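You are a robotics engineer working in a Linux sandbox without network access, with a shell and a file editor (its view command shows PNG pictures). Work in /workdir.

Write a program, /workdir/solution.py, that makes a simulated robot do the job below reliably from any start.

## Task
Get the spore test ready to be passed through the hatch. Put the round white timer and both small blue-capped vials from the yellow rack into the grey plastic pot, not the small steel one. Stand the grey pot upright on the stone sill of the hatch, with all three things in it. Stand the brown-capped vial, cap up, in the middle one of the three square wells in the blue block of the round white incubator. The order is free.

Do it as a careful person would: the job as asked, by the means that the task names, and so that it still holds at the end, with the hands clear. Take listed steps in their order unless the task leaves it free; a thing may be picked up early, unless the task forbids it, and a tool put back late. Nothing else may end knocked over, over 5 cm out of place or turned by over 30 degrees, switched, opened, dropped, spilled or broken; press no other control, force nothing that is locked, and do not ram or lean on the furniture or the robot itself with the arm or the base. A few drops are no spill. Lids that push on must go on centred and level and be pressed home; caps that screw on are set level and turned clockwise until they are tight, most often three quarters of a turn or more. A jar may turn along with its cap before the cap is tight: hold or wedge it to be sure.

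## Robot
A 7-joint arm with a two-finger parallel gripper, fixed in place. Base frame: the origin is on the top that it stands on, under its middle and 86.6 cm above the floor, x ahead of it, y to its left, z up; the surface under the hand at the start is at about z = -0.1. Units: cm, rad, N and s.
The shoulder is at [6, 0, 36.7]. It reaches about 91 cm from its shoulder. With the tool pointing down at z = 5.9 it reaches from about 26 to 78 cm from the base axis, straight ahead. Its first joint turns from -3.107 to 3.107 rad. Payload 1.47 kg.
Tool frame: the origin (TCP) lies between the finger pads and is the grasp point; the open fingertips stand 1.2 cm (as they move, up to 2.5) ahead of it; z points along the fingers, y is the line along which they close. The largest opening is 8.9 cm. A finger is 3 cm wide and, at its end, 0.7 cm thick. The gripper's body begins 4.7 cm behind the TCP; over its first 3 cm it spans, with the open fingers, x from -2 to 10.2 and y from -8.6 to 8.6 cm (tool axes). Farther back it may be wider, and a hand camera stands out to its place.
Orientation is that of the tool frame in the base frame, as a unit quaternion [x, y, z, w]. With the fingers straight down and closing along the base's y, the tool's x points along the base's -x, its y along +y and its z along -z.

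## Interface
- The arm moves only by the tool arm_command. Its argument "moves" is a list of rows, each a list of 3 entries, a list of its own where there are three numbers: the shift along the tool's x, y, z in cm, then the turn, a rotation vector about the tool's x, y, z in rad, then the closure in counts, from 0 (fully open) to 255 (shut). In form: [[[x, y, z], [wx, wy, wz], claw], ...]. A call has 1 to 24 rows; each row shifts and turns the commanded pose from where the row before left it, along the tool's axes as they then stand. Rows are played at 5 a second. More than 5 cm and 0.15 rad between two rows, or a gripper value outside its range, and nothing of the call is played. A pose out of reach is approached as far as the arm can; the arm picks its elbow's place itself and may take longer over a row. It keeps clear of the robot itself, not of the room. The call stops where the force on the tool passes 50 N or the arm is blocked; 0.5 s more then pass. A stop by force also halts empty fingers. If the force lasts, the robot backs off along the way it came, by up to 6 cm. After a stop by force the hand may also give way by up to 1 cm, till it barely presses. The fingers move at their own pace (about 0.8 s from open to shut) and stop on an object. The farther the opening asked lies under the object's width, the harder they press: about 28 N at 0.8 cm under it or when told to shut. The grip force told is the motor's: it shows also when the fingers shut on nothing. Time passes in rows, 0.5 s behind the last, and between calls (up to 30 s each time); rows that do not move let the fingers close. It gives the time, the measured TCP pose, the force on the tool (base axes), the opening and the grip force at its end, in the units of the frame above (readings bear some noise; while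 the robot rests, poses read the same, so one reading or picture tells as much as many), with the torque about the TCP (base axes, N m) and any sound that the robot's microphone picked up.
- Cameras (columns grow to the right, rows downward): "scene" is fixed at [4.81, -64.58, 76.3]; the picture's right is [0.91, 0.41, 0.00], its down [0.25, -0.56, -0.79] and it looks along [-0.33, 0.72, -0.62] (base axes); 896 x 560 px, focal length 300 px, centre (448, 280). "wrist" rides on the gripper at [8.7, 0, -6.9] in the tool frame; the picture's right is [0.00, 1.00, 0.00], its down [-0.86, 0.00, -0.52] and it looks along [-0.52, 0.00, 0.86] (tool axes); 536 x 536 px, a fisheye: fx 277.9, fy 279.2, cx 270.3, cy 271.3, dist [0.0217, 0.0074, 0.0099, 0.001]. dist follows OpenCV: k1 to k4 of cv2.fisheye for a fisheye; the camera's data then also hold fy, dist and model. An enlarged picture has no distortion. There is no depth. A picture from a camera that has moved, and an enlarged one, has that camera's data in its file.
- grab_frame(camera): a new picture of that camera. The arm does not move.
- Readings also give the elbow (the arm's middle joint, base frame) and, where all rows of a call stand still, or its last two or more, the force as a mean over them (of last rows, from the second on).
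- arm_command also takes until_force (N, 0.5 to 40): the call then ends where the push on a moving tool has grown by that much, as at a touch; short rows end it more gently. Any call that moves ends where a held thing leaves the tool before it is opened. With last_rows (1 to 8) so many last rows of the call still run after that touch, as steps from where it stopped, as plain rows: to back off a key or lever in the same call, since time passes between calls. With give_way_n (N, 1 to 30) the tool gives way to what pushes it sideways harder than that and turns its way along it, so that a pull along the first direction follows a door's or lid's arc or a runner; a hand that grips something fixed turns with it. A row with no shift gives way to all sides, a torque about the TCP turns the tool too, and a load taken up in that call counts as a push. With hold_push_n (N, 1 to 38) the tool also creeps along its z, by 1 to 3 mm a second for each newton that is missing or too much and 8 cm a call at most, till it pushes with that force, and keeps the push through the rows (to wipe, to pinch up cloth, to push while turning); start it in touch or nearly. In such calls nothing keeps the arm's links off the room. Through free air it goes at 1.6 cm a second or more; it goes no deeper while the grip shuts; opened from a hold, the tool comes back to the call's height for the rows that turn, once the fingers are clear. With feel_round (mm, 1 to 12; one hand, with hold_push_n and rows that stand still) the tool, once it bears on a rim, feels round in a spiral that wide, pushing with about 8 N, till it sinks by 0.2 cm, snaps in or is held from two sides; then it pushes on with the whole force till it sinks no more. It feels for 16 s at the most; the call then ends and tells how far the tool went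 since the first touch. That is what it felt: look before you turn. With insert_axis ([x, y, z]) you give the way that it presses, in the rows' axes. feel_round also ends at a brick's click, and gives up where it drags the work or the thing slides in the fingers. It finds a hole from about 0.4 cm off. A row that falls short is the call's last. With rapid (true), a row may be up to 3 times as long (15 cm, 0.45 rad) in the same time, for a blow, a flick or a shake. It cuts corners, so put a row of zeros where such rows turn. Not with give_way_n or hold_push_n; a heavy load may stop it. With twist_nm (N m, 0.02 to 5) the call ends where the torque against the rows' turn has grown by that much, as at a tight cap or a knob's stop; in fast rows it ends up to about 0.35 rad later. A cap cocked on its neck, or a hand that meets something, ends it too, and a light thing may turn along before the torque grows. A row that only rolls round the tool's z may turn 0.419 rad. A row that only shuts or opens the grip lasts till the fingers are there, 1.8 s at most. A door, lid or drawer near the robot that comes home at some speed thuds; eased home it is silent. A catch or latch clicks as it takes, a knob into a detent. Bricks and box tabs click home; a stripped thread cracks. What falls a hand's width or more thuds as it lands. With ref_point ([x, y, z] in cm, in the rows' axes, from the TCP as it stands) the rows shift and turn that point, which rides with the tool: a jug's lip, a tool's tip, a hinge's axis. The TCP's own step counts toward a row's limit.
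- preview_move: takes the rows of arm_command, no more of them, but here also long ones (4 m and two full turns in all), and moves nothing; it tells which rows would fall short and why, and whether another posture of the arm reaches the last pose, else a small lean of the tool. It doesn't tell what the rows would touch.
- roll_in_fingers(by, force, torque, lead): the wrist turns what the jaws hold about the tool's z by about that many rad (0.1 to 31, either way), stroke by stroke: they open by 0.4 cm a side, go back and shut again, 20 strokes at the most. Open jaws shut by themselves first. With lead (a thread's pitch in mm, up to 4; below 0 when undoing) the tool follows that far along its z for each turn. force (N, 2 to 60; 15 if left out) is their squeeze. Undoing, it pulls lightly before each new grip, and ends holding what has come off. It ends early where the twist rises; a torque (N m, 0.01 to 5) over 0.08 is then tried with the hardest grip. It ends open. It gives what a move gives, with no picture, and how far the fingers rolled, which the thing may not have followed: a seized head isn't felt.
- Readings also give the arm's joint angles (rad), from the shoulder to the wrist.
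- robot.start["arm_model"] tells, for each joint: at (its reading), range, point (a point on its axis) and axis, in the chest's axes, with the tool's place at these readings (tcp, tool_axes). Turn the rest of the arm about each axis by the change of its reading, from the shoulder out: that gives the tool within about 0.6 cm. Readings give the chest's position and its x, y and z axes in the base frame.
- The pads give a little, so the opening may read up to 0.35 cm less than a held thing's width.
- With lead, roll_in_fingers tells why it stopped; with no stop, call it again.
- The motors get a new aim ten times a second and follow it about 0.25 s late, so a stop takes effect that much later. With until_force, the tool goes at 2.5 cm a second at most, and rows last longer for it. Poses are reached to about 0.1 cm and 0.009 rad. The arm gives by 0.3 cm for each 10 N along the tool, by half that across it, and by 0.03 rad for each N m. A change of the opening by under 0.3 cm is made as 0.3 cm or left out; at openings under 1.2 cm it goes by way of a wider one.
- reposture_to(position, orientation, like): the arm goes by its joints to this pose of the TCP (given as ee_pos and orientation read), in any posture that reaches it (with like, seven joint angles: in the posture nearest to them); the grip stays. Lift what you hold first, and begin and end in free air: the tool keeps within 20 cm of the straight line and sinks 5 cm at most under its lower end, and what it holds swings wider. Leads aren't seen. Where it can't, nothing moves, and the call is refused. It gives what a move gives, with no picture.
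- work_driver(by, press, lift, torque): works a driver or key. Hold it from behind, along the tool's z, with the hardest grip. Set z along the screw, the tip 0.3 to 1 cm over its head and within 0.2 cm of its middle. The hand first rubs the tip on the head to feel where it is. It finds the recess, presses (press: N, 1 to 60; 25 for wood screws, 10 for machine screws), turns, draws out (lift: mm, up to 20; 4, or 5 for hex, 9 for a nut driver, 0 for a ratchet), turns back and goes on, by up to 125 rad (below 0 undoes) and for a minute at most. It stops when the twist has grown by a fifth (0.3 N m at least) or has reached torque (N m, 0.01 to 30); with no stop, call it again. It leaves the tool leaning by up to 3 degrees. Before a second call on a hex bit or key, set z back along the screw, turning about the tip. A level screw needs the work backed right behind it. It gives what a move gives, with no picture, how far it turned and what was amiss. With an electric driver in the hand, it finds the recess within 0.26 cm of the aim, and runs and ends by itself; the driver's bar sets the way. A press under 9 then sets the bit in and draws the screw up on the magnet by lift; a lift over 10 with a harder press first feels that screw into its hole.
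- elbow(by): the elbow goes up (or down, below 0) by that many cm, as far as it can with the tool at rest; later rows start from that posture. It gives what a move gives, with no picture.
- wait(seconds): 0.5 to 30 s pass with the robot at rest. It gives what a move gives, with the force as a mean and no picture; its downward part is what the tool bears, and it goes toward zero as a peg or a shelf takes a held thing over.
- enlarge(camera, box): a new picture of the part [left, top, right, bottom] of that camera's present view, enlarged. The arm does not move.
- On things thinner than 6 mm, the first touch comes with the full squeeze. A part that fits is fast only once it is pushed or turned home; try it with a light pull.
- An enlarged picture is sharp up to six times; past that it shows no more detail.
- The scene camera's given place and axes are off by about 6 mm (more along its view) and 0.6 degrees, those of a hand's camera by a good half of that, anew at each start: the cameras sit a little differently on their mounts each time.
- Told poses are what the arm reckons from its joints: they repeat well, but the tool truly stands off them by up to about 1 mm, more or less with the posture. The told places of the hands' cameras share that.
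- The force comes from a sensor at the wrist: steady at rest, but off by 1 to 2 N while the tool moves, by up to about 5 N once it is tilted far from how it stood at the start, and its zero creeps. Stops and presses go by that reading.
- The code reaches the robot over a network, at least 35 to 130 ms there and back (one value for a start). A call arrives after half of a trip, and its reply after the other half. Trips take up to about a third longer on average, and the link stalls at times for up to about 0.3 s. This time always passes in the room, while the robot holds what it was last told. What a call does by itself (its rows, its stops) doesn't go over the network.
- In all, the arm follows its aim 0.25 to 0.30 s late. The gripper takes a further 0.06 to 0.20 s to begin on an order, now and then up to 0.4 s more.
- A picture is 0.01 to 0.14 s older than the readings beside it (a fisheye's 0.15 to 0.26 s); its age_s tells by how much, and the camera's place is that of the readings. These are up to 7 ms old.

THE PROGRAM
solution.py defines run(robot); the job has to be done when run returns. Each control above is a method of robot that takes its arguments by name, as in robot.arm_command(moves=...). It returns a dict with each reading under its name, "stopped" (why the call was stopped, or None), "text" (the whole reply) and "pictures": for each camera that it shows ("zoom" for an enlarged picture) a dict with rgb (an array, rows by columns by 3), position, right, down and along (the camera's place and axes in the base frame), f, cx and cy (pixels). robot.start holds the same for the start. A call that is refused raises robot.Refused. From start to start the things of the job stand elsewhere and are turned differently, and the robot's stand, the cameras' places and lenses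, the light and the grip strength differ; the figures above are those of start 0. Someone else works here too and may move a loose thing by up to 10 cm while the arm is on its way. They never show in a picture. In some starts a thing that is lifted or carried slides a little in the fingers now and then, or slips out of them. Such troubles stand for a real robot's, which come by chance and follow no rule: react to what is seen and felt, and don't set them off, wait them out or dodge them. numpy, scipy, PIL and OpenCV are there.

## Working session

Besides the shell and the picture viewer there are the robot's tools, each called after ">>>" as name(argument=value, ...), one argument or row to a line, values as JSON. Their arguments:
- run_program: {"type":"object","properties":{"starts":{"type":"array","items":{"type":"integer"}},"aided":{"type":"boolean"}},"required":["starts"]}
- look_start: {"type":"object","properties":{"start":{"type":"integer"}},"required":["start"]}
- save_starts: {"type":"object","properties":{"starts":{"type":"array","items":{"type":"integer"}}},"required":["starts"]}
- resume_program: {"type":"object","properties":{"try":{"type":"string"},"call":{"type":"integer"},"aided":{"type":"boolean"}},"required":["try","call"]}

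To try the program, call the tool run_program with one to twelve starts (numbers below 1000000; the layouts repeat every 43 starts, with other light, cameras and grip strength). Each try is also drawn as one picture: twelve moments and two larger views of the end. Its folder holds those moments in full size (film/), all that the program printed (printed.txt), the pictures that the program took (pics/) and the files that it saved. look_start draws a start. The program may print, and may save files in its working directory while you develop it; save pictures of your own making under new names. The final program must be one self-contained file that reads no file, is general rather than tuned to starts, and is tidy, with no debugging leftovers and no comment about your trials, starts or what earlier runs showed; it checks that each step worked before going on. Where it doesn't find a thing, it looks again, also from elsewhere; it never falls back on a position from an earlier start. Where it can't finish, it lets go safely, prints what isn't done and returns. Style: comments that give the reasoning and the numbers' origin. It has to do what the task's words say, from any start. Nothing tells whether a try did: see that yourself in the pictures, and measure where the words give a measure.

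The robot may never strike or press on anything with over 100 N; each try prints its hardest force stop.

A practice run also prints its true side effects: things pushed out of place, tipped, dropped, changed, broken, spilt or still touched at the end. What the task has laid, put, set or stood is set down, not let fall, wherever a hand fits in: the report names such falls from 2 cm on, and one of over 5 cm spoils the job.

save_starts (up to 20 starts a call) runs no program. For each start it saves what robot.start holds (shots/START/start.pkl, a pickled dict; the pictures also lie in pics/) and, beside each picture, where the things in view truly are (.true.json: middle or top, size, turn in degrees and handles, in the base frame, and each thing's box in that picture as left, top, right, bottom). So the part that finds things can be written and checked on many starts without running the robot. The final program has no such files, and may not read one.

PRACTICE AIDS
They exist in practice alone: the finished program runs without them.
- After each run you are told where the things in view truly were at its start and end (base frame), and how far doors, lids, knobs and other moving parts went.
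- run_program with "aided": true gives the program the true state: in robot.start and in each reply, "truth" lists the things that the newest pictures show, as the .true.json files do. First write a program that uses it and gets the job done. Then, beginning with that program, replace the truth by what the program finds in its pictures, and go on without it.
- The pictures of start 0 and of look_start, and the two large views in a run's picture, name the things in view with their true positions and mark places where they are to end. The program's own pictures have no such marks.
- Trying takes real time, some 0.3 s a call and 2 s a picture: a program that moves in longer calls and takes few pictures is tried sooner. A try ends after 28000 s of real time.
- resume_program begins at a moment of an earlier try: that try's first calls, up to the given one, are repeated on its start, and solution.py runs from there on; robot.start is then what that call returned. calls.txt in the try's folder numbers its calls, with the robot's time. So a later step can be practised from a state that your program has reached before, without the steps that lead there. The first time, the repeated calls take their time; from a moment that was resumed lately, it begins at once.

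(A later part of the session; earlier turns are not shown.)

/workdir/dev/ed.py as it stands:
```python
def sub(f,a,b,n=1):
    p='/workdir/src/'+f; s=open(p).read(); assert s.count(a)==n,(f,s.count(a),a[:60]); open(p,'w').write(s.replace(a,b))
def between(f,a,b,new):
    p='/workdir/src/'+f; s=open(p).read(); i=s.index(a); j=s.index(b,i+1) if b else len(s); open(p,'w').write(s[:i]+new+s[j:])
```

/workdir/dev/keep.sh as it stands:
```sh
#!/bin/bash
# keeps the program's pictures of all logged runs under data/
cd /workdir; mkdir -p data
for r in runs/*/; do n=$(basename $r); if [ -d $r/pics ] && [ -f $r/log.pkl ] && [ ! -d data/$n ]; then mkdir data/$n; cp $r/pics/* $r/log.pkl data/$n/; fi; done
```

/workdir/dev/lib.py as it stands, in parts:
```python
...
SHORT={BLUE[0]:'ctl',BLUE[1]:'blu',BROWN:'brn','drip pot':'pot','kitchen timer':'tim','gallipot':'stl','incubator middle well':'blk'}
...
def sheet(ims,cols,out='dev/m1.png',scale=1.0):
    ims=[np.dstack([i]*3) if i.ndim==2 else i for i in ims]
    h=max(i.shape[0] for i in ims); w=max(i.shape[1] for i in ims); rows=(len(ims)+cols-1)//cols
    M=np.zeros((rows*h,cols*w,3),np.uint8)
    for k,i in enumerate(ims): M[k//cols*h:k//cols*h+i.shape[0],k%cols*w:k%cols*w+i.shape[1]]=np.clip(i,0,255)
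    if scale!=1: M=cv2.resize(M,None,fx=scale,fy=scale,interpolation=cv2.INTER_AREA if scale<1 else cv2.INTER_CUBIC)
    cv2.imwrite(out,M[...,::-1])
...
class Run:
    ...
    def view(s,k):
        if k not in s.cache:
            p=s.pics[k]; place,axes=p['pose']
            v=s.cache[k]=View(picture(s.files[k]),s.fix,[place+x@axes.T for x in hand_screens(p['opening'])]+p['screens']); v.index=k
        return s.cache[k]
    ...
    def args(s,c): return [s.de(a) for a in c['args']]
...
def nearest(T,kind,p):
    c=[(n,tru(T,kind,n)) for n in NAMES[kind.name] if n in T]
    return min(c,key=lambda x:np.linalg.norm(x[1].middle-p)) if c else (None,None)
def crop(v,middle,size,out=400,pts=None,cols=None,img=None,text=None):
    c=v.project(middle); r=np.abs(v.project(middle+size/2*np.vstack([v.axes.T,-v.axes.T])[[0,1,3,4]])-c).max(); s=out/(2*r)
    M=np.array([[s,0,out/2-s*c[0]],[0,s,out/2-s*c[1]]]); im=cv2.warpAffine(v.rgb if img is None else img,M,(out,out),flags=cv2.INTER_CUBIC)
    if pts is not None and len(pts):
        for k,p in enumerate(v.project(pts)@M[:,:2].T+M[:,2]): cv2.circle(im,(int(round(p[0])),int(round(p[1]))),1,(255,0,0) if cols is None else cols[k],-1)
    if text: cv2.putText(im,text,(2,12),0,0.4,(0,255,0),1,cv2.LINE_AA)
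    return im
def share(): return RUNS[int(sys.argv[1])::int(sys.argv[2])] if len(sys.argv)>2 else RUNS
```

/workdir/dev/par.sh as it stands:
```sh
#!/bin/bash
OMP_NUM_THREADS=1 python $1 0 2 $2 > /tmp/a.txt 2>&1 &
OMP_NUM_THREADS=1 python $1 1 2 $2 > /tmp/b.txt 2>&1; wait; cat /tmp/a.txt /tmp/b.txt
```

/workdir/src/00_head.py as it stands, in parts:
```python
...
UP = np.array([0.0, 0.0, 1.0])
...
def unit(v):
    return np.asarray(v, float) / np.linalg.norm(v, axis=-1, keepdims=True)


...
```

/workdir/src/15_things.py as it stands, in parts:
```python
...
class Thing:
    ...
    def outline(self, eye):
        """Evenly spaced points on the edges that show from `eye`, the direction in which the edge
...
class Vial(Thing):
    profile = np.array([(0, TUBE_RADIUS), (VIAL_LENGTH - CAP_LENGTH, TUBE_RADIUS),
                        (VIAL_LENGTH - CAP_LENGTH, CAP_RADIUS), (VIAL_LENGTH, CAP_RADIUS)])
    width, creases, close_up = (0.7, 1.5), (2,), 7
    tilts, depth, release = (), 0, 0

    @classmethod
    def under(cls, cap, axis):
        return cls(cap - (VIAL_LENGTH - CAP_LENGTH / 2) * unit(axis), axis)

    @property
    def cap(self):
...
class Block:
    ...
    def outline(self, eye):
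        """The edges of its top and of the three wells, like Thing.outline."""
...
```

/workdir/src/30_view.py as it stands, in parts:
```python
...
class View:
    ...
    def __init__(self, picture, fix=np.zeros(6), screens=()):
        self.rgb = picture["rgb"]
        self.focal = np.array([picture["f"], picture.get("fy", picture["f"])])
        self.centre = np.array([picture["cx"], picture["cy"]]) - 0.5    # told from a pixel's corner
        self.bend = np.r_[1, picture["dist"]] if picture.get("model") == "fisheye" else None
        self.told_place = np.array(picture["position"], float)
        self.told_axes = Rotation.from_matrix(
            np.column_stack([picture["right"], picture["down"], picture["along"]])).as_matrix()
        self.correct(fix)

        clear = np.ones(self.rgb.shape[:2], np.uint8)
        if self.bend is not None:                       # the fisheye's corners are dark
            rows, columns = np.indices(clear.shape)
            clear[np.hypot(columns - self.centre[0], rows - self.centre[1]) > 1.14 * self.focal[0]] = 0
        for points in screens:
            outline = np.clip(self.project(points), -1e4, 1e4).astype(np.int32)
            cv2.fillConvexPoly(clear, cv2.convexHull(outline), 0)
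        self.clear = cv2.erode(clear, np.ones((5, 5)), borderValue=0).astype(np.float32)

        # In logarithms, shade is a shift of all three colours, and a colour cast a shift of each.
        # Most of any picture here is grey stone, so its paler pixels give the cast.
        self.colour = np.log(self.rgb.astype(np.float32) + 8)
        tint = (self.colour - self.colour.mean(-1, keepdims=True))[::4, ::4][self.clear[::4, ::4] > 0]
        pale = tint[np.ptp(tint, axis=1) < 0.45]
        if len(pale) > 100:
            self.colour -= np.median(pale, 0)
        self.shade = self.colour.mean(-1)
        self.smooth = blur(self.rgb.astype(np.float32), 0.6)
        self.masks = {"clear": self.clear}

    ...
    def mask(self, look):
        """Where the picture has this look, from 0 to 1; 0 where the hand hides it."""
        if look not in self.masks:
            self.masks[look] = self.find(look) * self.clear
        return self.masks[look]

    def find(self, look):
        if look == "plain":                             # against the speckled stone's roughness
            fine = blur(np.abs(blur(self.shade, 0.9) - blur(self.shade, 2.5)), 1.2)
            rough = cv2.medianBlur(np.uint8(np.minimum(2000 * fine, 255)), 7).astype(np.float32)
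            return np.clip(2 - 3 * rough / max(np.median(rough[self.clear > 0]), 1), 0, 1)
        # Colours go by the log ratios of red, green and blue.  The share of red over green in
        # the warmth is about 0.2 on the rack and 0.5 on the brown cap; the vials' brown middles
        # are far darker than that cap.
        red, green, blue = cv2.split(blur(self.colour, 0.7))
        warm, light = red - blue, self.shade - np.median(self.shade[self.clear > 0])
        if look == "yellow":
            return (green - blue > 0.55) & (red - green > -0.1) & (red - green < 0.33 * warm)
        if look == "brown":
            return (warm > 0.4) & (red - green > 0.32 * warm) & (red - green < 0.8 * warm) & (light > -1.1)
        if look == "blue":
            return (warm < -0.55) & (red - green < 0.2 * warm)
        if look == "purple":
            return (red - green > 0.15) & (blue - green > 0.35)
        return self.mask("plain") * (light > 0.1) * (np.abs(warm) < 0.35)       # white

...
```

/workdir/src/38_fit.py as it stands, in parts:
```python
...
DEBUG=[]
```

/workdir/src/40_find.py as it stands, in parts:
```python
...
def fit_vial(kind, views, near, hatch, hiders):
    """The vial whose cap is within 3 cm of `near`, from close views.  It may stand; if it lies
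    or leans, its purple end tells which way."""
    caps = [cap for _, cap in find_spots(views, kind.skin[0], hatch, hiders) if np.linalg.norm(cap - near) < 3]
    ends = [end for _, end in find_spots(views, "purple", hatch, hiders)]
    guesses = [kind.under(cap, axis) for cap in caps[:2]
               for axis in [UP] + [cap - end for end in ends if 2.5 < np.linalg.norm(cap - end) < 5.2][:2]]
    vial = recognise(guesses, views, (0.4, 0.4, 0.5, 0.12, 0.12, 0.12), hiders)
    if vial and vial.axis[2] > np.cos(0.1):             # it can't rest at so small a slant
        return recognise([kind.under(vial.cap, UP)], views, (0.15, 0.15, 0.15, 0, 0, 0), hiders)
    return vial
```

>>> run_program(
  starts=[5,24,25,27,28,29,31,32,33,34,35,36],
  aided=true,
)

```text
start 5: the program ran to its end; ended at 340 s after 225 calls; force stops 0; side effects: none; picture: runs/015_start5/film.png
truly, at the start (base frame, cm): kitchen timer middle [17.6, -41.6, 1.6], turned 144.0 degrees; drip pot middle [36.9, -12.1, 2.9], turned 147.0 degrees; blue-capped control spore vial middle [34.6, -40.8, 3.3], turned -45.0 degrees; blue-capped processed spore vial middle [37.6, -43.8, 3.3], turned -45.0 degrees; hatch sill top [39.2, 24.9, 7.7], turned -45.0 degrees; brown-capped processed spore vial middle [31.6, -37.9, 3.3], turned -45.0 degrees; incubator middle well top [68.7, -52.0, 3.9], turned -45.0 degrees; dial middle [17.6, -41.6, 4.7], turned to 0.0 degrees (shut 0.0, open 355.0); vial rack middle [36.1, -42.3, 1.4], turned -45.0 degrees
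truly, at the end (base frame, cm): kitchen timer middle [53.5, 9.9, 9.8], turned 163.0 degrees; drip pot middle [54.2, 8.9, 10.7], turned 121.0 degrees; blue-capped control spore vial middle [57.3, 7.8, 9.3], turned -12.0 degrees; blue-capped processed spore vial middle [56.6, 8.1, 8.6], turned 155.0 degrees; hatch sill top [39.2, 24.9, 7.7], turned -45.0 degrees; brown-capped processed spore vial middle [68.6, -51.9, 6.7], turned -27.0 degrees; incubator middle well top [68.7, -52.0, 3.9], turned -45.0 degrees; vial rack middle [36.1, -42.3, 1.4], turned -45.0 degrees; gallipot middle [58.0, -30.1, 2.1], turned -45.0 degrees
truly, parts that move: dial turns from 0 (shut) to 355 (open) degrees: 0 at the start, 0 to 0 on the way, 0 at the end; hatch right bolt slides from 0 (shut) to 40 (open) mm: 0 at the start, 0 to 0 on the way, 0 at the end
  MISS fit_vial  blue-capped pr 12 [-0.4   0.41  0.48]
  MISS recognis put drip pot 28 none
  MISS recognis take drip pot 30 none
  MISS recognis take drip pot 31 none
  MISS recognis carry drip pot 32 none
  MISS recognis  drip pot 39 none
  MISS spot blue-capped cont 43
  MISS spot blue-capped proc 43
  MISS fit_vial  blue-capped co 44 none
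brown 1.20 dz0.03; timer 6.20 dz0.22; blue- 1.20 dz0.33; blue- 1.24 dz0.41; grey  0.60 dz-0.00; end t 339.9 calls 225 pics 53 cpu 27

start 24: the program ran to its end; ended at 543 s after 357 calls; force stops 0; side effects: none; picture: runs/015_start24/film.png
truly, at the start (base frame, cm): kitchen timer middle [40.7, -20.1, 1.6], turned -163.0 degrees; drip pot middle [35.6, -4.3, 2.9], turned 17.0 degrees; blue-capped control spore vial middle [33.5, -38.4, 3.3], turned -42.0 degrees; blue-capped processed spore vial middle [36.6, -41.2, 3.3], turned -42.0 degrees; hatch sill top [34.9, 27.5, 7.7], turned -42.0 degrees; brown-capped processed spore vial middle [30.3, -35.6, 3.3], turned -42.0 degrees; incubator middle well top [68.1, -47.9, 3.9], turned -42.0 degrees; dial middle [40.7, -20.1, 4.7], turned to 0.0 degrees (shut 0.0, open 355.0); vial rack middle [35.0, -39.8, 1.4], turned -42.0 degrees
truly, at the end (base frame, cm): kitchen timer middle [52.2, 12.2, 9.8], turned 52.0 degrees; drip pot middle [50.9, 11.7, 10.7], turned -134.0 degrees; blue-capped processed spore vial middle [48.2, 10.6, 10.9], turned -178.0 degrees; hatch sill top [34.9, 27.5, 7.7], turned -42.0 degrees; brown-capped processed spore vial middle [68.0, -47.9, 6.7], turned -23.0 degrees; incubator middle well top [68.1, -47.9, 3.9], turned -42.0 degrees; vial rack middle [35.0, -39.8, 1.4], turned -42.0 degrees; gallipot middle [56.3, -26.6, 2.1], turned -42.0 degrees
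truly, parts that move: dial turns from 0 (shut) to 355 (open) degrees: 0 at the start, 0 to 0 on the way, 0 at the end; hatch right bolt slides from 0 (shut) to 40 (open) mm: 0 at the start, 0 to 0 on the way, 0 at the end
  MISS fit_vial  blue-capped co 12 [ 0.07 -0.17  0.6 ]
  MISS fit_vial  blue-capped pr 13 [-0.23  0.16  0.83]
   [arm_command] call 85 t=134.7 stopped in row 6: the held thing left the tool; th [-0.3, 0.3, 0.1] []
Looking again: lifting the timer failed (stopped in row 6: the held thing left the tool; the commanded pose is now the measured one).
  MISS fit_vial  blue-capped co 31 [-0.04 -0.07  0.62]
  MISS fit_vial  blue-capped pr 32 [-0.4   0.34  0.61]
  MISS recognis put drip pot 39 none
  MISS recognis put drip pot 43 none
  MISS recognis take drip pot 45 none
  MISS recognis take drip pot 46 none
   ! kitchen timer moved 1.0 t=334.5 call 216 [33.7, -4.1, 2.1] 1
   [arm_command] call 218 t=336.8 stopped in row 5: the held thing left the tool; th [-0.5, 0.2, -0.5] []
Looking again: lifting the grey pot failed (stopped in row 5: the held thing left the tool; the commanded pose is now the measured one).
  MISS find_sta  drip pot 49 none
  MISS recognis take drip pot 60 none
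  MISS recognis carry drip pot 62 none
  MISS recognis  drip pot 69 none
brown 1.16 dz0.08; dz6.31; timer 6.12 dz0.28; blue- 1.16 dz0.21; blue- 1.23 dz0.37; dz4.87; grey  0.76 dz0.27; end t 543.0 calls 356 pics 87 cpu 36

start 25: the program ran to its end; ended at 517 s after 359 calls; force stops 0; side effects: none; picture: runs/015_start25/film.png
truly, at the start (base frame, cm): kitchen timer middle [25.3, -5.1, 1.4], turned -153.0 degrees; drip pot middle [44.5, -2.8, 2.7], turned -59.0 degrees; blue-capped control spore vial middle [43.3, -35.1, 3.1], turned -42.0 degrees; blue-capped processed spore vial middle [46.4, -37.9, 3.1], turned -42.0 degrees; hatch sill top [44.8, 30.8, 7.5], turned -42.0 degrees; brown-capped processed spore vial middle [40.1, -32.3, 3.1], turned -42.0 degrees; incubator middle well top [77.8, -44.7, 3.7], turned -42.0 degrees; vial rack middle [44.8, -36.5, 1.2], turned -42.0 degrees
truly, at the end (base frame, cm): drip pot middle [61.0, 14.9, 10.5], turned -104.0 degrees; blue-capped control spore vial middle [62.6, 11.9, 10.7], turned -57.0 degrees; blue-capped processed spore vial middle [64.3, 13.6, 10.7], turned -24.0 degrees; hatch sill top [44.8, 30.8, 7.5], turned -42.0 degrees; brown-capped processed spore vial middle [77.8, -44.7, 6.5], turned -27.0 degrees; incubator middle well top [77.8, -44.7, 3.7], turned -42.0 degrees; vial rack middle [44.8, -36.5, 1.2], turned -42.0 degrees; gallipot middle [66.1, -23.3, 1.9], turned -42.0 degrees
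truly, parts that move: dial turns from 0 (shut) to 355 (open) degrees: 0 at the start, 0 to 0.2 on the way, 0.2 at the end
  MISS fit_vial  brown-capped p 10 [ 0.05 -0.37  0.82]
  MISS fit_vial  blue-capped pr 12 [-0.39  0.18  0.71]
  MISS fit_vial  blue-capped co 13 [ 0.18 -0.35  0.59]
   ! kitchen timer moved 8.0 t=119.1 call 79 [17.3, -5.1, 1.4] 0
Looking again: the timer isn't where it was.
  MISS fit_vial  blue-capped co 31 [ 0.19 -0.34  0.59]
  MISS fit_vial  blue-capped pr 32 [-0.37  0.18  0.67]
Looking again: no grip on the timer has room.
  MISS fit_vial  blue-capped pr 45 [-0.4   0.15  0.69]
Looking again: no grip on the timer has room.
  MISS fit_vial  blue-capped co 57 [ 0.15 -0.34  0.57]
  MISS fit_vial  blue-capped pr 58 [-1.59  1.26  3.9 ]
  MISS recognis take kitchen timer 60 none
  MISS recognis put drip pot 65 none
  MISS recognis put drip pot 69 none
  MISS recognis take drip pot 71 none
  MISS recognis carry drip pot 73 none
  MISS find_sta  kitchen timer 77 none
  MISS recognis  drip pot 80 none
brown 1.25 dz0.05; timer 6.21 dz0.28; blue- 1.25 dz0.06; blue- 1.25 dz0.44; grey  0.93 dz0.06; end t 517.2 calls 359 pics 97 cpu 36

start 27: the program ran to its end; ended at 323 s after 212 calls; force stops 0; side effects: none; picture: runs/015_start27/film.png
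truly, at the start (base frame, cm): kitchen timer middle [18.9, -16.8, 1.5], turned -147.0 degrees; drip pot middle [52.1, -19.2, 2.8], turned -130.0 degrees; blue-capped control spore vial middle [36.5, -44.2, 3.2], turned -44.0 degrees; blue-capped processed spore vial middle [39.6, -47.1, 3.2], turned -44.0 degrees; hatch sill top [40.3, 21.6, 7.6], turned -44.0 degrees; brown-capped processed spore vial middle [33.5, -41.2, 3.2], turned -44.0 degrees; incubator middle well top [70.7, -54.9, 3.8], turned -44.0 degrees; dial middle [18.9, -16.8, 4.6], turned to 0.0 degrees (shut 0.0, open 355.0); gallipot middle [59.7, -33.2, 2.0], turned -44.0 degrees
truly, at the end (base frame, cm): kitchen timer middle [55.4, 6.1, 9.7], turned -137.0 degrees; drip pot middle [56.2, 5.1, 10.6], turned -151.0 degrees; blue-capped control spore vial middle [59.6, 4.8, 9.4], turned -28.0 degrees; blue-capped processed spore vial middle [59.1, 5.5, 8.6], turned -174.0 degrees; hatch sill top [40.3, 21.6, 7.6], turned -44.0 degrees; brown-capped processed spore vial middle [70.8, -55.0, 6.6], turned -22.0 degrees; incubator middle well top [70.7, -54.9, 3.8], turned -44.0 degrees; vial rack middle [38.0, -45.6, 1.3], turned -44.0 degrees; gallipot middle [59.7, -33.2, 2.0], turned -44.0 degrees
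truly, parts that move: dial turns from 0 (shut) to 355 (open) degrees: 0 at the start, 0 to 0.2 on the way, 0.2 at the end
  MISS fit_vial  blue-capped pr 13 [-0.45  0.39  0.51]
  MISS recognis take kitchen timer 19 none
  MISS recognis put drip pot 24 none
  MISS recognis put drip pot 28 none
  MISS recognis take drip pot 30 none
  MISS recognis take drip pot 31 none
  MISS recognis carry drip pot 32 none
  MISS recognis  drip pot 39 none
  MISS spot blue-capped cont 43
  MISS spot blue-capped proc 43
  MISS fit_vial  blue-capped co 44 none
brown 1.16 dz-0.13; timer 6.19 dz0.22; blue- 1.19 dz0.32; blue- 1.22 dz0.46; grey  0.61 dz0.03; end t 322.8 calls 212 pics 49 cpu 19

start 28: the program ran to its end; ended at 323 s after 205 calls; force stops 0; side effects: none; picture: runs/015_start28/film.png
truly, at the start (base frame, cm): kitchen timer middle [21.5, -44.1, 1.7], turned -99.0 degrees; drip pot middle [30.7, 2.1, 3.0], turned 67.0 degrees; blue-capped control spore vial middle [34.1, -37.2, 3.4], turned -40.0 degrees; blue-capped processed spore vial middle [37.3, -39.9, 3.4], turned -40.0 degrees; hatch sill top [33.3, 28.7, 7.8], turned -40.0 degrees; brown-capped processed spore vial middle [30.8, -34.5, 3.4], turned -40.0 degrees; incubator middle well top [68.9, -45.5, 4.0], turned -40.0 degrees
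truly, at the end (base frame, cm): kitchen timer middle [51.0, 13.2, 9.9], turned -67.0 degrees; drip pot middle [49.9, 13.8, 10.8], turned 38.0 degrees; blue-capped control spore vial middle [47.3, 14.5, 8.7], turned -13.0 degrees; blue-capped processed spore vial middle [48.8, 17.1, 11.0], turned 119.0 degrees; hatch sill top [33.3, 28.7, 7.8], turned -40.0 degrees; brown-capped processed spore vial middle [68.9, -45.6, 6.8], turned -8.0 degrees; incubator middle well top [68.9, -45.5, 4.0], turned -40.0 degrees; vial rack middle [35.7, -38.5, 1.5], turned -40.0 degrees; gallipot middle [56.5, -24.6, 2.2], turned -40.0 degrees
truly, parts that move: dial turns from 0 (shut) to 355 (open) degrees: 0 at the start, 0 to 0 on the way, 0 at the end
  MISS fit_vial  blue-capped co 12 [ 0.17 -0.27  0.51]
  MISS recognis take kitchen timer 19 none
  MISS recognis carry blue-capped co 25 none
  MISS recognis put drip pot 28 none
  MISS recognis take drip pot 30 none
  MISS recognis take drip pot 31 none
  MISS recognis carry drip pot 32 none
  MISS recognis  drip pot 39 none
brown 1.17 dz0.04; timer 6.20 dz0.32; blue- 1.17 dz0.18; blue- 1.23 dz0.02; grey  0.29 dz0.04; end t 322.6 calls 204 pics 47 cpu 22

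start 29: the program ran to its end; ended at 326 s after 208 calls; force stops 0; side effects: none; picture: runs/015_start29/film.png
truly, at the start (base frame, cm): kitchen timer middle [17.7, -15.7, 1.6], turned -49.0 degrees; drip pot middle [42.8, -11.7, 2.9], turned 12.0 degrees; blue-capped control spore vial middle [31.0, -37.4, 3.3], turned -48.0 degrees; blue-capped processed spore vial middle [33.8, -40.5, 3.3], turned -48.0 degrees; hatch sill top [39.0, 28.0, 7.7], turned -48.0 degrees; brown-capped processed spore vial middle [28.2, -34.3, 3.3], turned -48.0 degrees; incubator middle well top [64.4, -50.3, 3.9], turned -48.0 degrees; gallipot middle [54.8, -27.9, 2.1], turned -48.0 degrees; dial middle [17.7, -15.7, 4.7], turned to 0.0 degrees (shut 0.0, open 355.0); vial rack middle [32.4, -38.9, 1.4], turned -48.0 degrees
truly, at the end (base frame, cm): kitchen timer middle [51.4, 11.6, 9.8], turned -23.0 degrees; drip pot middle [52.7, 10.9, 10.7], turned 5.0 degrees; blue-capped control spore vial middle [53.4, 8.7, 8.6], turned -51.0 degrees; blue-capped processed spore vial middle [55.9, 11.8, 9.0], turned -154.0 degrees; hatch sill top [39.0, 28.0, 7.7], turned -48.0 degrees; brown-capped processed spore vial middle [64.4, -50.3, 6.7], turned -31.0 degrees; incubator middle well top [64.4, -50.3, 3.9], turned -48.0 degrees; vial rack middle [32.4, -38.9, 1.4], turned -48.0 degrees; gallipot middle [54.8, -27.9, 2.1], turned -48.0 degrees
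truly, parts that move: dial turns from 0 (shut) to 355 (open) degrees: 0 at the start, 0 to 0.8 on the way, 0.7 at the end
  MISS fit_vial  brown-capped p 10 none
  MISS fit_vial  blue-capped co 14 [ 0.26 -0.32  0.7 ]
  MISS recognis take kitchen timer 20 none
  MISS recognis put drip pot 25 none
  MISS recognis put drip pot 29 none
  MISS recognis take drip pot 31 none
  MISS recognis take drip pot 32 none
   ! kitchen timer moved 1.1 t=241.9 call 153 [40.7, -11.7, 2.0] 0
   ! drip pot moved 0.8 t=241.9 call 153 [42.1, -12.1, 2.9] 0
  MISS recognis carry drip pot 33 none
  MISS recognis  drip pot 40 none
brown 1.22 dz0.06; timer 6.14 dz0.41; blue- 1.22 dz-0.05; blue- 1.25 dz-0.00; grey  0.48 dz0.05; end t 325.5 calls 208 pics 49 cpu 23

start 31: the program ran to its end; ended at 316 s after 209 calls; force stops 0; side effects: none; picture: runs/015_start31/film.png
truly, at the start (base frame, cm): kitchen timer middle [11.9, -18.7, 1.7], turned -80.0 degrees; drip pot middle [28.7, 9.5, 3.0], turned 20.0 degrees; blue-capped control spore vial middle [48.4, -4.2, 3.4], turned 2.0 degrees; blue-capped processed spore vial middle [52.6, -4.1, 3.4], turned 2.0 degrees; hatch sill top [4.0, 44.4, 7.8], turned 2.0 degrees; brown-capped processed spore vial middle [44.2, -4.3, 3.4], turned 2.0 degrees; incubator middle well top [80.0, 12.8, 4.0], turned 2.0 degrees; hatch right bolt middle [43.5, 34.4, 57.3], slid to 0.0 (shut 0.0, open 4.0); gallipot middle [56.7, 20.1, 2.2], turned 2.0 degrees
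truly, at the end (base frame, cm): drip pot middle [26.1, 44.0, 10.8], turned -8.0 degrees; brown-capped processed spore vial middle [79.9, 12.7, 6.8], turned 17.0 degrees; incubator middle well top [80.0, 12.8, 4.0], turned 2.0 degrees; vial rack middle [50.5, -4.2, 1.5], turned 2.0 degrees; gallipot middle [56.7, 20.1, 2.2], turned 2.0 degrees
truly, parts that move: hatch right bolt slides from 0 (shut) to 40 (open) mm: 0 at the start, 0 to 0 on the way, 0 at the end; dial turns from 0 (shut) to 355 (open) degrees: 0 at the start, 0 to 0.1 on the way, 0.1 at the end
  MISS fit_vial  brown-capped p 10 none
  MISS fit_vial  blue-capped co 13 [-0.18  0.05  0.96]
  MISS recognis take kitchen timer 18 [-0.02 -0.21  0.31]
  MISS recognis take kitchen timer 19 none
  MISS recognis put drip pot 24 none
  MISS recognis carry blue-capped pr 25 none
  MISS recognis put drip pot 28 none
  MISS recognis carry blue-capped co 29 none
  MISS recognis carry drip pot 32 none
  MISS find_sta  kitchen timer 36 none
  MISS recognis  drip pot 39 none
brown 1.25 dz0.06; timer 6.16 dz0.16; blue- 1.25 dz-0.05; blue- 1.21 dz0.42; grey  0.86 dz-0.01; end t 316.1 calls 209 pics 49 cpu 21

start 32: the program ran to its end; ended at 310 s after 205 calls; force stops 0; side effects: none; picture: runs/015_start32/film.png
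truly, at the start (base frame, cm): kitchen timer middle [32.2, 2.5, 1.2], turned 7.0 degrees; drip pot middle [52.3, -13.1, 2.5], turned -165.0 degrees; blue-capped control spore vial middle [33.2, -34.8, 2.8], turned -51.0 degrees; blue-capped processed spore vial middle [35.8, -38.1, 2.8], turned -51.0 degrees; hatch sill top [45.3, 30.0, 7.2], turned -51.0 degrees; brown-capped processed spore vial middle [30.5, -31.5, 2.8], turned -51.0 degrees; incubator middle well top [65.7, -49.8, 3.4], turned -51.0 degrees; dial middle [32.2, 2.5, 4.2], turned to 0.0 degrees (shut 0.0, open 355.0); vial rack middle [34.5, -36.4, 0.9], turned -51.0 degrees; gallipot middle [57.6, -26.9, 1.7], turned -51.0 degrees
truly, at the end (base frame, cm): drip pot middle [58.6, 11.7, 10.3], turned -173.0 degrees; hatch sill top [45.3, 30.0, 7.2], turned -51.0 degrees; brown-capped processed spore vial middle [65.7, -49.7, 6.2], turned -36.0 degrees; incubator middle well top [65.7, -49.8, 3.4], turned -51.0 degrees; vial rack middle [34.5, -36.4, 0.9], turned -51.0 degrees; gallipot middle [57.6, -26.9, 1.7], turned -51.0 degrees
truly, parts that move: dial turns from 0 (shut) to 355 (open) degrees: 0 at the start, 0 to 1.8 on the way, 0.9 at the end
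  MISS fit_vial  brown-capped p 10 none
  MISS fit_vial  blue-capped co 13 [-0.05  0.16  0.76]
  MISS recognis put drip pot 24 none
  MISS recognis put drip pot 28 none
  MISS recognis take drip pot 30 none
  MISS recognis take drip pot 31 none
   ! kitchen timer moved 0.8 t=228.3 call 149 [50.4, -12.9, 1.6] 1
  MISS recognis carry drip pot 32 none
  MISS recognis  drip pot 39 none
brown 1.23 dz0.06; timer 6.16 dz0.34; blue- 1.23 dz0.22; blue- 1.15 dz0.13; grey  0.28 dz0.10; end t 310.1 calls 205 pics 47 cpu 22

start 33: the program ran to its end; ended at 312 s after 206 calls; force stops 0; side effects: none; picture: runs/015_start33/film.png
truly, at the start (base frame, cm): kitchen timer middle [18.3, -27.8, 1.7], turned -36.0 degrees; drip pot middle [34.2, -12.4, 3.0], turned 8.0 degrees; blue-capped control spore vial middle [39.2, -37.7, 3.4], turned -41.0 degrees; blue-capped processed spore vial middle [42.3, -40.5, 3.4], turned -41.0 degrees; hatch sill top [39.9, 28.1, 7.8], turned -41.0 degrees; brown-capped processed spore vial middle [36.0, -35.0, 3.4], turned -41.0 degrees; incubator middle well top [73.8, -46.9, 4.0], turned -41.0 degrees; dial middle [18.3, -27.8, 4.7], turned to 0.0 degrees (shut 0.0, open 355.0); vial rack middle [40.7, -39.1, 1.5], turned -41.0 degrees
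truly, at the end (base frame, cm): kitchen timer middle [55.1, 14.0, 9.9], turned -12.0 degrees; drip pot middle [56.0, 12.9, 10.8], turned 0.0 degrees; blue-capped control spore vial middle [59.1, 12.6, 8.7], turned 173.0 degrees; hatch sill top [39.9, 28.1, 7.8], turned -41.0 degrees; brown-capped processed spore vial middle [73.8, -46.9, 6.8], turned -26.0 degrees; incubator middle well top [73.8, -46.9, 4.0], turned -41.0 degrees; vial rack middle [40.7, -39.1, 1.5], turned -41.0 degrees; gallipot middle [61.8, -25.7, 2.2], turned -41.0 degrees
truly, parts that move: dial turns from 0 (shut) to 355 (open) degrees: 0 at the start, 0 to 0.2 on the way, 0.1 at the end
  MISS fit_vial  blue-capped co 13 [ 0.21 -0.39  0.61]
  MISS recognis take kitchen timer 19 none
  MISS recognis put drip pot 24 none
  MISS recognis put drip pot 28 none
  MISS recognis take drip pot 30 none
  MISS recognis take drip pot 31 none
  MISS recognis carry drip pot 32 none
  MISS find_sta  kitchen timer 36 none
  MISS recognis  drip pot 39 none
brown 1.25 dz-0.01; timer 6.16 dz0.39; blue- 1.25 dz-0.04; blue- 1.25 dz0.17; grey  0.67 dz0.28; end t 311.7 calls 205 pics 47 cpu 20

start 34: the program ran to its end; ended at 388 s after 264 calls; force stops 0; side effects: none; picture: runs/015_start34/film.png
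truly, at the start (base frame, cm): kitchen timer middle [46.2, -19.3, 1.5], turned 151.0 degrees; drip pot middle [39.5, 15.5, 2.8], turned -9.0 degrees; blue-capped control spore vial middle [55.2, -7.8, 3.2], turned -3.0 degrees; blue-capped processed spore vial middle [59.4, -8.0, 3.2], turned -3.0 degrees; hatch sill top [14.7, 44.2, 7.6], turned -3.0 degrees; brown-capped processed spore vial middle [51.0, -7.5, 3.2], turned -3.0 degrees; incubator middle well top [88.0, 6.7, 3.8], turned -3.0 degrees
truly, at the end (base frame, cm): kitchen timer middle [35.8, 41.8, 9.7], turned -176.0 degrees; drip pot middle [37.2, 42.0, 10.6], turned -37.0 degrees; blue-capped control spore vial middle [38.8, 39.9, 8.5], turned 154.0 degrees; blue-capped processed spore vial middle [39.5, 42.9, 9.2], turned -171.0 degrees; hatch sill top [14.7, 44.2, 7.6], turned -3.0 degrees; brown-capped processed spore vial middle [88.1, 6.7, 6.6], turned 13.0 degrees; vial rack middle [57.3, -7.9, 1.3], turned -3.0 degrees; gallipot middle [65.4, 15.8, 2.0], turned -3.0 degrees
truly, parts that move: dial turns from 0 (shut) to 355 (open) degrees: 0 at the start, 0 to 0.1 on the way, 0 at the end
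  MISS fit_vial  blue-capped co 12 [-0.19 -0.06  0.69]
   ! kitchen timer moved 6.7 t=119.9 call 80 [51.9, -22.9, 1.5] 0
Looking again: the timer isn't where it was.
  MISS fit_vial  blue-capped co 31 [-0.2  -0.04  0.65]
  MISS fit_vial  blue-capped pr 32 [-0.22 -0.06  0.83]
  MISS recognis put drip pot 39 none
  MISS recognis put drip pot 43 none
  MISS recognis take drip pot 45 none
  MISS recognis carry drip pot 47 none
  MISS recognis  drip pot 54 none
brown 1.20 dz0.02; timer 6.19 dz0.43; blue- 1.20 dz0.32; blue- 1.20 dz0.24; grey  0.29 dz0.10; end t 387.9 calls 264 pics 65 cpu 28

start 35: the program ran to its end; ended at 314 s after 203 calls; force stops 0; side effects: none; picture: runs/015_start35/film.png
truly, at the start (base frame, cm): kitchen timer middle [18.8, -18.8, 1.4], turned 83.0 degrees; drip pot middle [32.4, 14.1, 2.7], turned -5.0 degrees; blue-capped control spore vial middle [56.5, -12.7, 3.0], turned -4.0 degrees; blue-capped processed spore vial middle [60.7, -13.0, 3.0], turned -4.0 degrees; hatch sill top [17.2, 40.2, 7.4], turned -4.0 degrees; brown-capped processed spore vial middle [52.3, -12.4, 3.0], turned -4.0 degrees; incubator middle well top [89.6, 1.0, 3.6], turned -4.0 degrees; vial rack middle [58.6, -12.9, 1.1], turned -4.0 degrees; gallipot middle [67.3, 10.6, 1.9], turned -4.0 degrees
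truly, at the end (base frame, cm): drip pot middle [39.7, 37.8, 10.5], turned -52.0 degrees; blue-capped control spore vial middle [42.4, 34.5, 10.6], turned 174.0 degrees; hatch sill top [17.2, 40.2, 7.4], turned -4.0 degrees; brown-capped processed spore vial middle [89.6, 1.0, 6.4], turned 12.0 degrees; incubator middle well top [89.6, 1.0, 3.6], turned -4.0 degrees; vial rack middle [58.6, -12.9, 1.1], turned -4.0 degrees; gallipot middle [67.3, 10.6, 1.9], turned -4.0 degrees
truly, parts that move: dial turns from 0 (shut) to 355 (open) degrees: 0 at the start, 0 to 0 on the way, 0 at the end; sealer jaw turns from 0 (shut) to 36 (open) degrees: 36 at the start, 36 to 36 on the way, 36 at the end
  MISS recognis take kitchen timer 19 none
  MISS recognis put drip pot 24 none
  MISS recognis put drip pot 28 none
  MISS recognis take drip pot 30 none
  MISS recognis carry drip pot 32 none
  MISS recognis  drip pot 39 none
brown 1.19 dz-0.01; timer 6.21 dz0.34; blue- 1.25 dz0.40; blue- 1.19 dz0.16; grey  0.29 dz0.04; end t 313.5 calls 203 pics 47 cpu 22

start 36: the program ran to its end; ended at 335 s after 218 calls; force stops 0; side effects: none; picture: runs/015_start36/film.png
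truly, at the start (base frame, cm): kitchen timer middle [27.1, 2.2, 1.2], turned -17.0 degrees; drip pot middle [50.2, -8.7, 2.5], turned -146.0 degrees; blue-capped control spore vial middle [41.9, -38.7, 2.9], turned -43.0 degrees; blue-capped processed spore vial middle [45.0, -41.5, 2.9], turned -43.0 degrees; hatch sill top [44.4, 27.1, 7.3], turned -43.0 degrees; brown-capped processed spore vial middle [38.8, -35.8, 2.9], turned -43.0 degrees; incubator middle well top [76.4, -48.8, 3.5], turned -43.0 degrees; vial rack middle [43.5, -40.1, 1.0], turned -43.0 degrees
truly, at the end (base frame, cm): drip pot middle [60.8, 11.1, 10.3], turned -168.0 degrees; hatch sill top [44.4, 27.1, 7.3], turned -43.0 degrees; brown-capped processed spore vial middle [76.2, -48.8, 6.3], turned -28.0 degrees; incubator middle well top [76.4, -48.8, 3.5], turned -43.0 degrees; vial rack middle [43.5, -40.1, 1.0], turned -43.0 degrees; gallipot middle [64.9, -27.3, 1.7], turned -43.0 degrees
truly, parts that move: dial turns from 0 (shut) to 355 (open) degrees: 0 at the start, 0 to 0.1 on the way, 0.1 at the end
  MISS fit_vial  blue-capped co 12 [ 0.1  -0.08  0.65]
  MISS recognis put drip pot 25 none
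  MISS recognis put drip pot 29 none
  MISS recognis take drip pot 31 none
  MISS recognis take drip pot 32 none
   ! kitchen timer moved 0.7 t=243.1 call 156 [50.0, -8.3, 1.6] 0
  MISS recognis carry drip pot 33 none
  MISS find_sta  kitchen timer 37 none
  MISS recognis  drip pot 40 none
  MISS spot blue-capped proc 44
brown 1.23 dz0.05; timer 6.19 dz0.27; blue- 1.23 dz0.12; blue- 1.23 dz0.35; grey  0.56 dz0.09; end t 334.6 calls 218 pics 51 cpu 22
```

```bash
cd /workdir && dev/keep.sh; cat > dev/v1.py <<'EOF'
exec(open('/workdir/dev/lib.py').read())
ims=[]
for rn,i in [('015_start5',12),('015_start24',12),('015_start25',10),('015_start29',10),('015_start31',10),('015_start32',10),('015_start25',58),('015_start31',13)]:
    R=Run(rn); c=R.calls[i]; a=R.args(c); F=fit_vial(*a); n,t=nearest(c['truth'],a[0],a[2])
    for v in a[1]:
        m=v.mask(a[0].skin[0]); img=v.rgb.copy(); e=cv2.morphologyEx(np.uint8(m>0.5),cv2.MORPH_GRADIENT,np.ones((2,2))); img[e>0]=(0,255,0)
        ims.append(crop(v,t.middle,7,310,F and F.outline(v.place)[0],img=img,text=rn[9:]+SHORT[n]))
sheet(ims,4)
EOF
OMP_NUM_THREADS=1 python dev/v1.py
```

```text
(no output)
```

View /workdir/dev/m1.png

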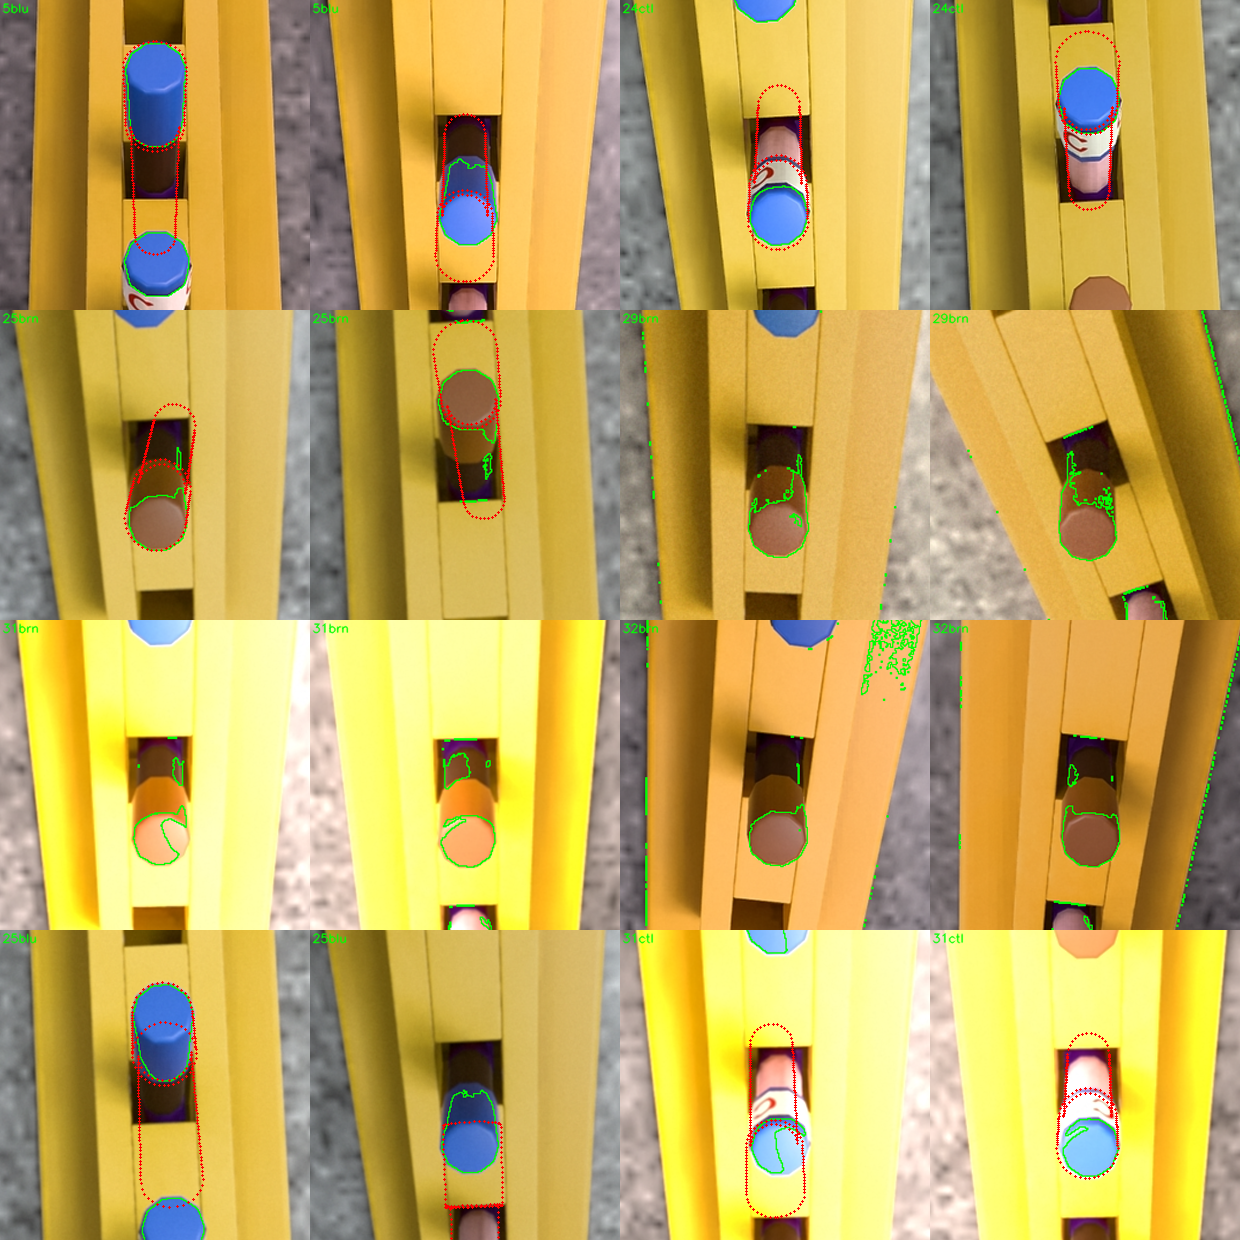

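```bash
cd /workdir && cat > /tmp/a.py <<'EOF'
exec(open('/workdir/dev/lib.py').read())
for rn in ['015_start31','015_start32','015_start25']:
    R=Run(rn); print(rn)
    for k in list(range(0,12))+[16,17,18,20,21]:
        v=R.view(k); raw=np.log(v.rgb.astype(np.float32)+8); cast=(raw-v.colour)[0,0]
        print('  ',k,R.pics[k]['stack'][0],cast,'%.2f'%np.median(v.shade[v.clear>0]),end='' if k%3!=2 else '\n')
    print()
EOF
OMP_NUM_THREADS=1 python /tmp/a.py
```

```text
015_start31
   0 snap [ 0.05  0.02 -0.07] 5.38   1 snap [ 0.06  0.02 -0.08] 5.15   2 snap [ 0.05  0.02 -0.07] 5.33
   3 snap [ 0.05  0.02 -0.07] 5.25   4 snap [ 0.05  0.02 -0.07] 5.28   5 snap [ 0.05  0.02 -0.07] 5.27
   6 zoom [ 0.07 -0.02 -0.05] 5.31   7 zoom [ 0.06 -0.02 -0.04] 5.33   8 snap [ 0.05  0.02 -0.07] 5.07
   9 snap [ 0.05  0.02 -0.07] 5.28   10 zoom [ 0.07 -0.02 -0.05] 5.39   11 zoom [ 0.07 -0.02 -0.06] 5.33
   16 zoom [ 0.12  0.12 -0.25] 5.27   17 zoom [ 0.08 -0.02 -0.07] 4.83
   18 zoom [ 0.07 -0.02 -0.05] 5.30   20 snap [ 0.06  0.02 -0.08] 5.31
   21 snap [ 0.05  0.02 -0.08] 5.41
015_start32
   0 snap [ 0.04 -0.01 -0.03] 4.78   1 snap [ 0.04 -0.01 -0.03] 4.80   2 snap [ 0.04 -0.01 -0.03] 4.82
   3 snap [ 0.04 -0.01 -0.03] 4.52   4 snap [ 0.04 -0.01 -0.03] 4.69   5 snap [ 0.04 -0.01 -0.02] 4.64
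   6 zoom [ 0.02 -0.03  0.01] 4.79   7 zoom [ 0.02 -0.03  0.02] 4.84   8 snap [ 0.03 -0.01 -0.02] 4.49
   9 snap [ 0.04 -0.01 -0.02] 4.53   10 zoom [ 0.03 -0.04  0.01] 4.98   11 zoom [ 0.03 -0.04  0.01] 4.78
   16 zoom [ 0.04 -0.03 -0.  ] 5.03   17 zoom [ 0.04 -0.03 -0.  ] 4.54
   18 zoom [ 0.03 -0.04  0.01] 4.77   20 snap [ 0.04 -0.01 -0.02] 4.53
   21 snap [ 0.04 -0.01 -0.02] 4.54
015_start25
   0 snap [-0.   -0.03  0.03] 4.82   1 snap [ 0.   -0.03  0.03] 4.89   2 snap [-0.   -0.03  0.03] 4.80
   3 snap [-0.   -0.03  0.03] 4.65   4 snap [-0.   -0.03  0.03] 4.66   5 snap [-0.   -0.03  0.03] 4.63
   6 zoom [-0.03  0.01  0.02] 4.93   7 zoom [-0.03  0.01  0.02] 4.90   8 snap [-0.01 -0.03  0.03] 4.71
   9 snap [-0.01 -0.03  0.03] 4.62   10 zoom [-0.03  0.01  0.02] 5.08   11 zoom [-0.03  0.01  0.02] 4.98
   16 zoom [-0.01  0.01  0.01] 4.94   17 zoom [-0.02  0.01  0.01] 4.58
   18 zoom [-0.03  0.01  0.02] 4.75   20 snap [-0.   -0.03  0.03] 4.67
   21 snap [-0.   -0.03  0.03] 4.70
```

```bash
cd /workdir && python - <<'EOF'
exec(open('dev/ed.py').read())
sub('15_things.py','(0.7, 1.5), (2,), 7','(0.7, 1.5), (2, 3), 7')
sub('30_view.py','''        tint = (self.colour - self.colour.mean(-1, keepdims=True))[::4, ::4][self.clear[::4, ::4] > 0]
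''','''        self.glare = self.rgb.max(-1) > 245
        tint = (self.colour - self.colour.mean(-1, keepdims=True))[(self.clear > 0) & ~self.glare][::15]
''')
sub('30_view.py','return (warm < -0.55) & (red','return (warm < np.where(self.glare, -0.3, -0.55)) & (red')
sub('40_find.py','''    guesses = [kind.under(cap, axis) for cap in caps[:2]
''','''    guesses = [kind.under(cap - down * unit(axis), axis) for cap in caps[:2] for down in (0.1, 0.7)
''')
EOF
cat > dev/t1.py <<'EOF'
exec(open('/workdir/dev/lib.py').read())
for d in share():
    R=Run(d); s=R.name; t0=time.process_time()
    for i,c in enumerate(R.calls):
        if c['name']!='fit_vial' or not c['truth']: continue
        a=R.args(c); DEBUG.clear(); F=fit_vial(*a); n,t=nearest(c['truth'],a[0],a[2]-2*UP); tl=c['truth'][n]['tilt']
        if np.linalg.norm(t.middle-c['truth']['drip pot']['centre'])<6: continue
        e=F and F.middle-t.middle
        s+=' |%d '%i+SHORT[n]+(' NONE' if F is None else ' %.2f %+.2f'%(np.hypot(*e[:2]),e[2])+(' t%.0f/%d'%(np.degrees(np.arccos(F.axis[2])),tl) if tl or F.axis[2]<1 else ''))+' q%.0f,%.0f'%tuple(100*np.array(max(DEBUG,default=(0,0))))
    print(s,'%.0fs'%(time.process_time()-t0),flush=True)
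EOF
dev/par.sh dev/t1.py
```

```text
014_20 |9 brn 0.09 +0.03 q52,100 |11 ctl 0.05 -0.04 q62,100 |12 blu 0.01 -0.08 q67,100 |35 brn 0.07 -0.19 q69,100 |47 brn 0.06 -0.20 q65,100 4s
015_24 |10 brn 0.08 -0.12 q53,100 |12 ctl 0.13 -0.07 q65,100 |13 blu 0.10 -0.02 q70,100 |29 brn 0.05 -0.16 q69,100 |31 ctl 0.13 -0.07 q64,100 |32 blu 0.09 -0.06 q61,100 |56 brn 0.04 -0.17 q70,100 |72 brn 0.02 -0.16 q68,100 6s
015_27 |10 brn 0.05 +0.01 q55,100 |12 ctl 0.06 -0.00 q61,100 |13 blu 0.09 -0.05 q68,100 |42 brn 0.03 -0.11 q67,100 3s
015_29 |10 brn 0.08 +0.10 q46,100 |12 blu NONE q0,0 |13 blu 0.04 +0.04 q63,100 |14 ctl 0.13 +0.12 q52,100 |43 brn 0.01 +0.05 q57,100 2s
015_32 |10 brn NONE q38,100 |12 blu 0.11 -0.05 q69,100 |13 ctl 0.08 +0.09 q45,100 |42 brn 0.17 -0.34 q55,87 2s
015_34 |10 brn 0.13 -0.07 q52,100 |12 ctl 0.07 -0.07 q51,100 |13 blu 0.06 -0.07 q60,100 |29 brn 0.14 -0.06 q68,100 |31 ctl 0.06 -0.05 q54,100 |32 blu 0.05 -0.02 q55,100 |57 brn 0.17 -0.02 q74,100 4s
015_36 |10 brn 0.07 -0.07 q50,100 |12 ctl 0.01 -0.07 q63,100 |13 ctl NONE q0,0 |14 blu 0.02 -0.09 q57,100 |43 brn 0.02 -0.17 q70,100 3s
014_23 |9 brn 0.36 -0.65 q52,56 |11 ctl 0.01 -0.06 q62,100 |12 blu 0.04 -0.06 q72,100 |35 brn 0.13 -0.11 q67,100 3s
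015_25 |10 brn 0.10 -0.01 q61,100 |12 blu 0.14 -0.00 q67,100 |13 ctl 0.13 +0.01 q63,100 |29 brn 0.19 +0.02 q68,100 |31 ctl 0.13 +0.01 q63,100 |32 blu 0.13 -0.03 q69,100 |42 brn 0.18 -0.02 q68,100 |44 ctl 0.12 +0.01 q64,100 |45 blu 0.16 -0.02 q57,100 |55 brn 0.18 +0.02 q67,100 |57 ctl 0.13 +0.00 q65,100 |58 blu 0.14 -0.03 q63,100 |83 brn 0.18 +0.04 q67,100 8s
015_28 |10 brn 0.09 +0.06 q51,100 |12 ctl 0.09 -0.04 q61,100 |13 blu 0.10 -0.02 q67,100 |42 brn 0.09 +0.13 q54,100 2s
015_31 |10 brn 0.82 -1.42 q50,49 |12 blu 0.10 +0.00 q64,100 |13 ctl 0.09 +0.17 q46,100 |42 brn 0.03 -0.03 q70,100 3s
015_33 |10 brn 0.06 +0.01 q51,100 |12 blu 0.10 -0.07 q54,100 |13 ctl 0.15 -0.05 q58,100 |42 brn 0.12 -0.05 q67,100 3s
015_35 |10 brn 0.09 -0.03 q55,100 |12 ctl 0.07 -0.03 q63,100 |13 blu 0.10 -0.03 q57,100 |42 brn 0.07 -0.05 q70,100 3s
015_5 |10 brn 0.07 -0.03 q52,100 |12 blu 0.08 -0.07 q60,100 |13 ctl 0.06 -0.03 q53,100 |42 brn 0.05 -0.07 q66,100 4s
```

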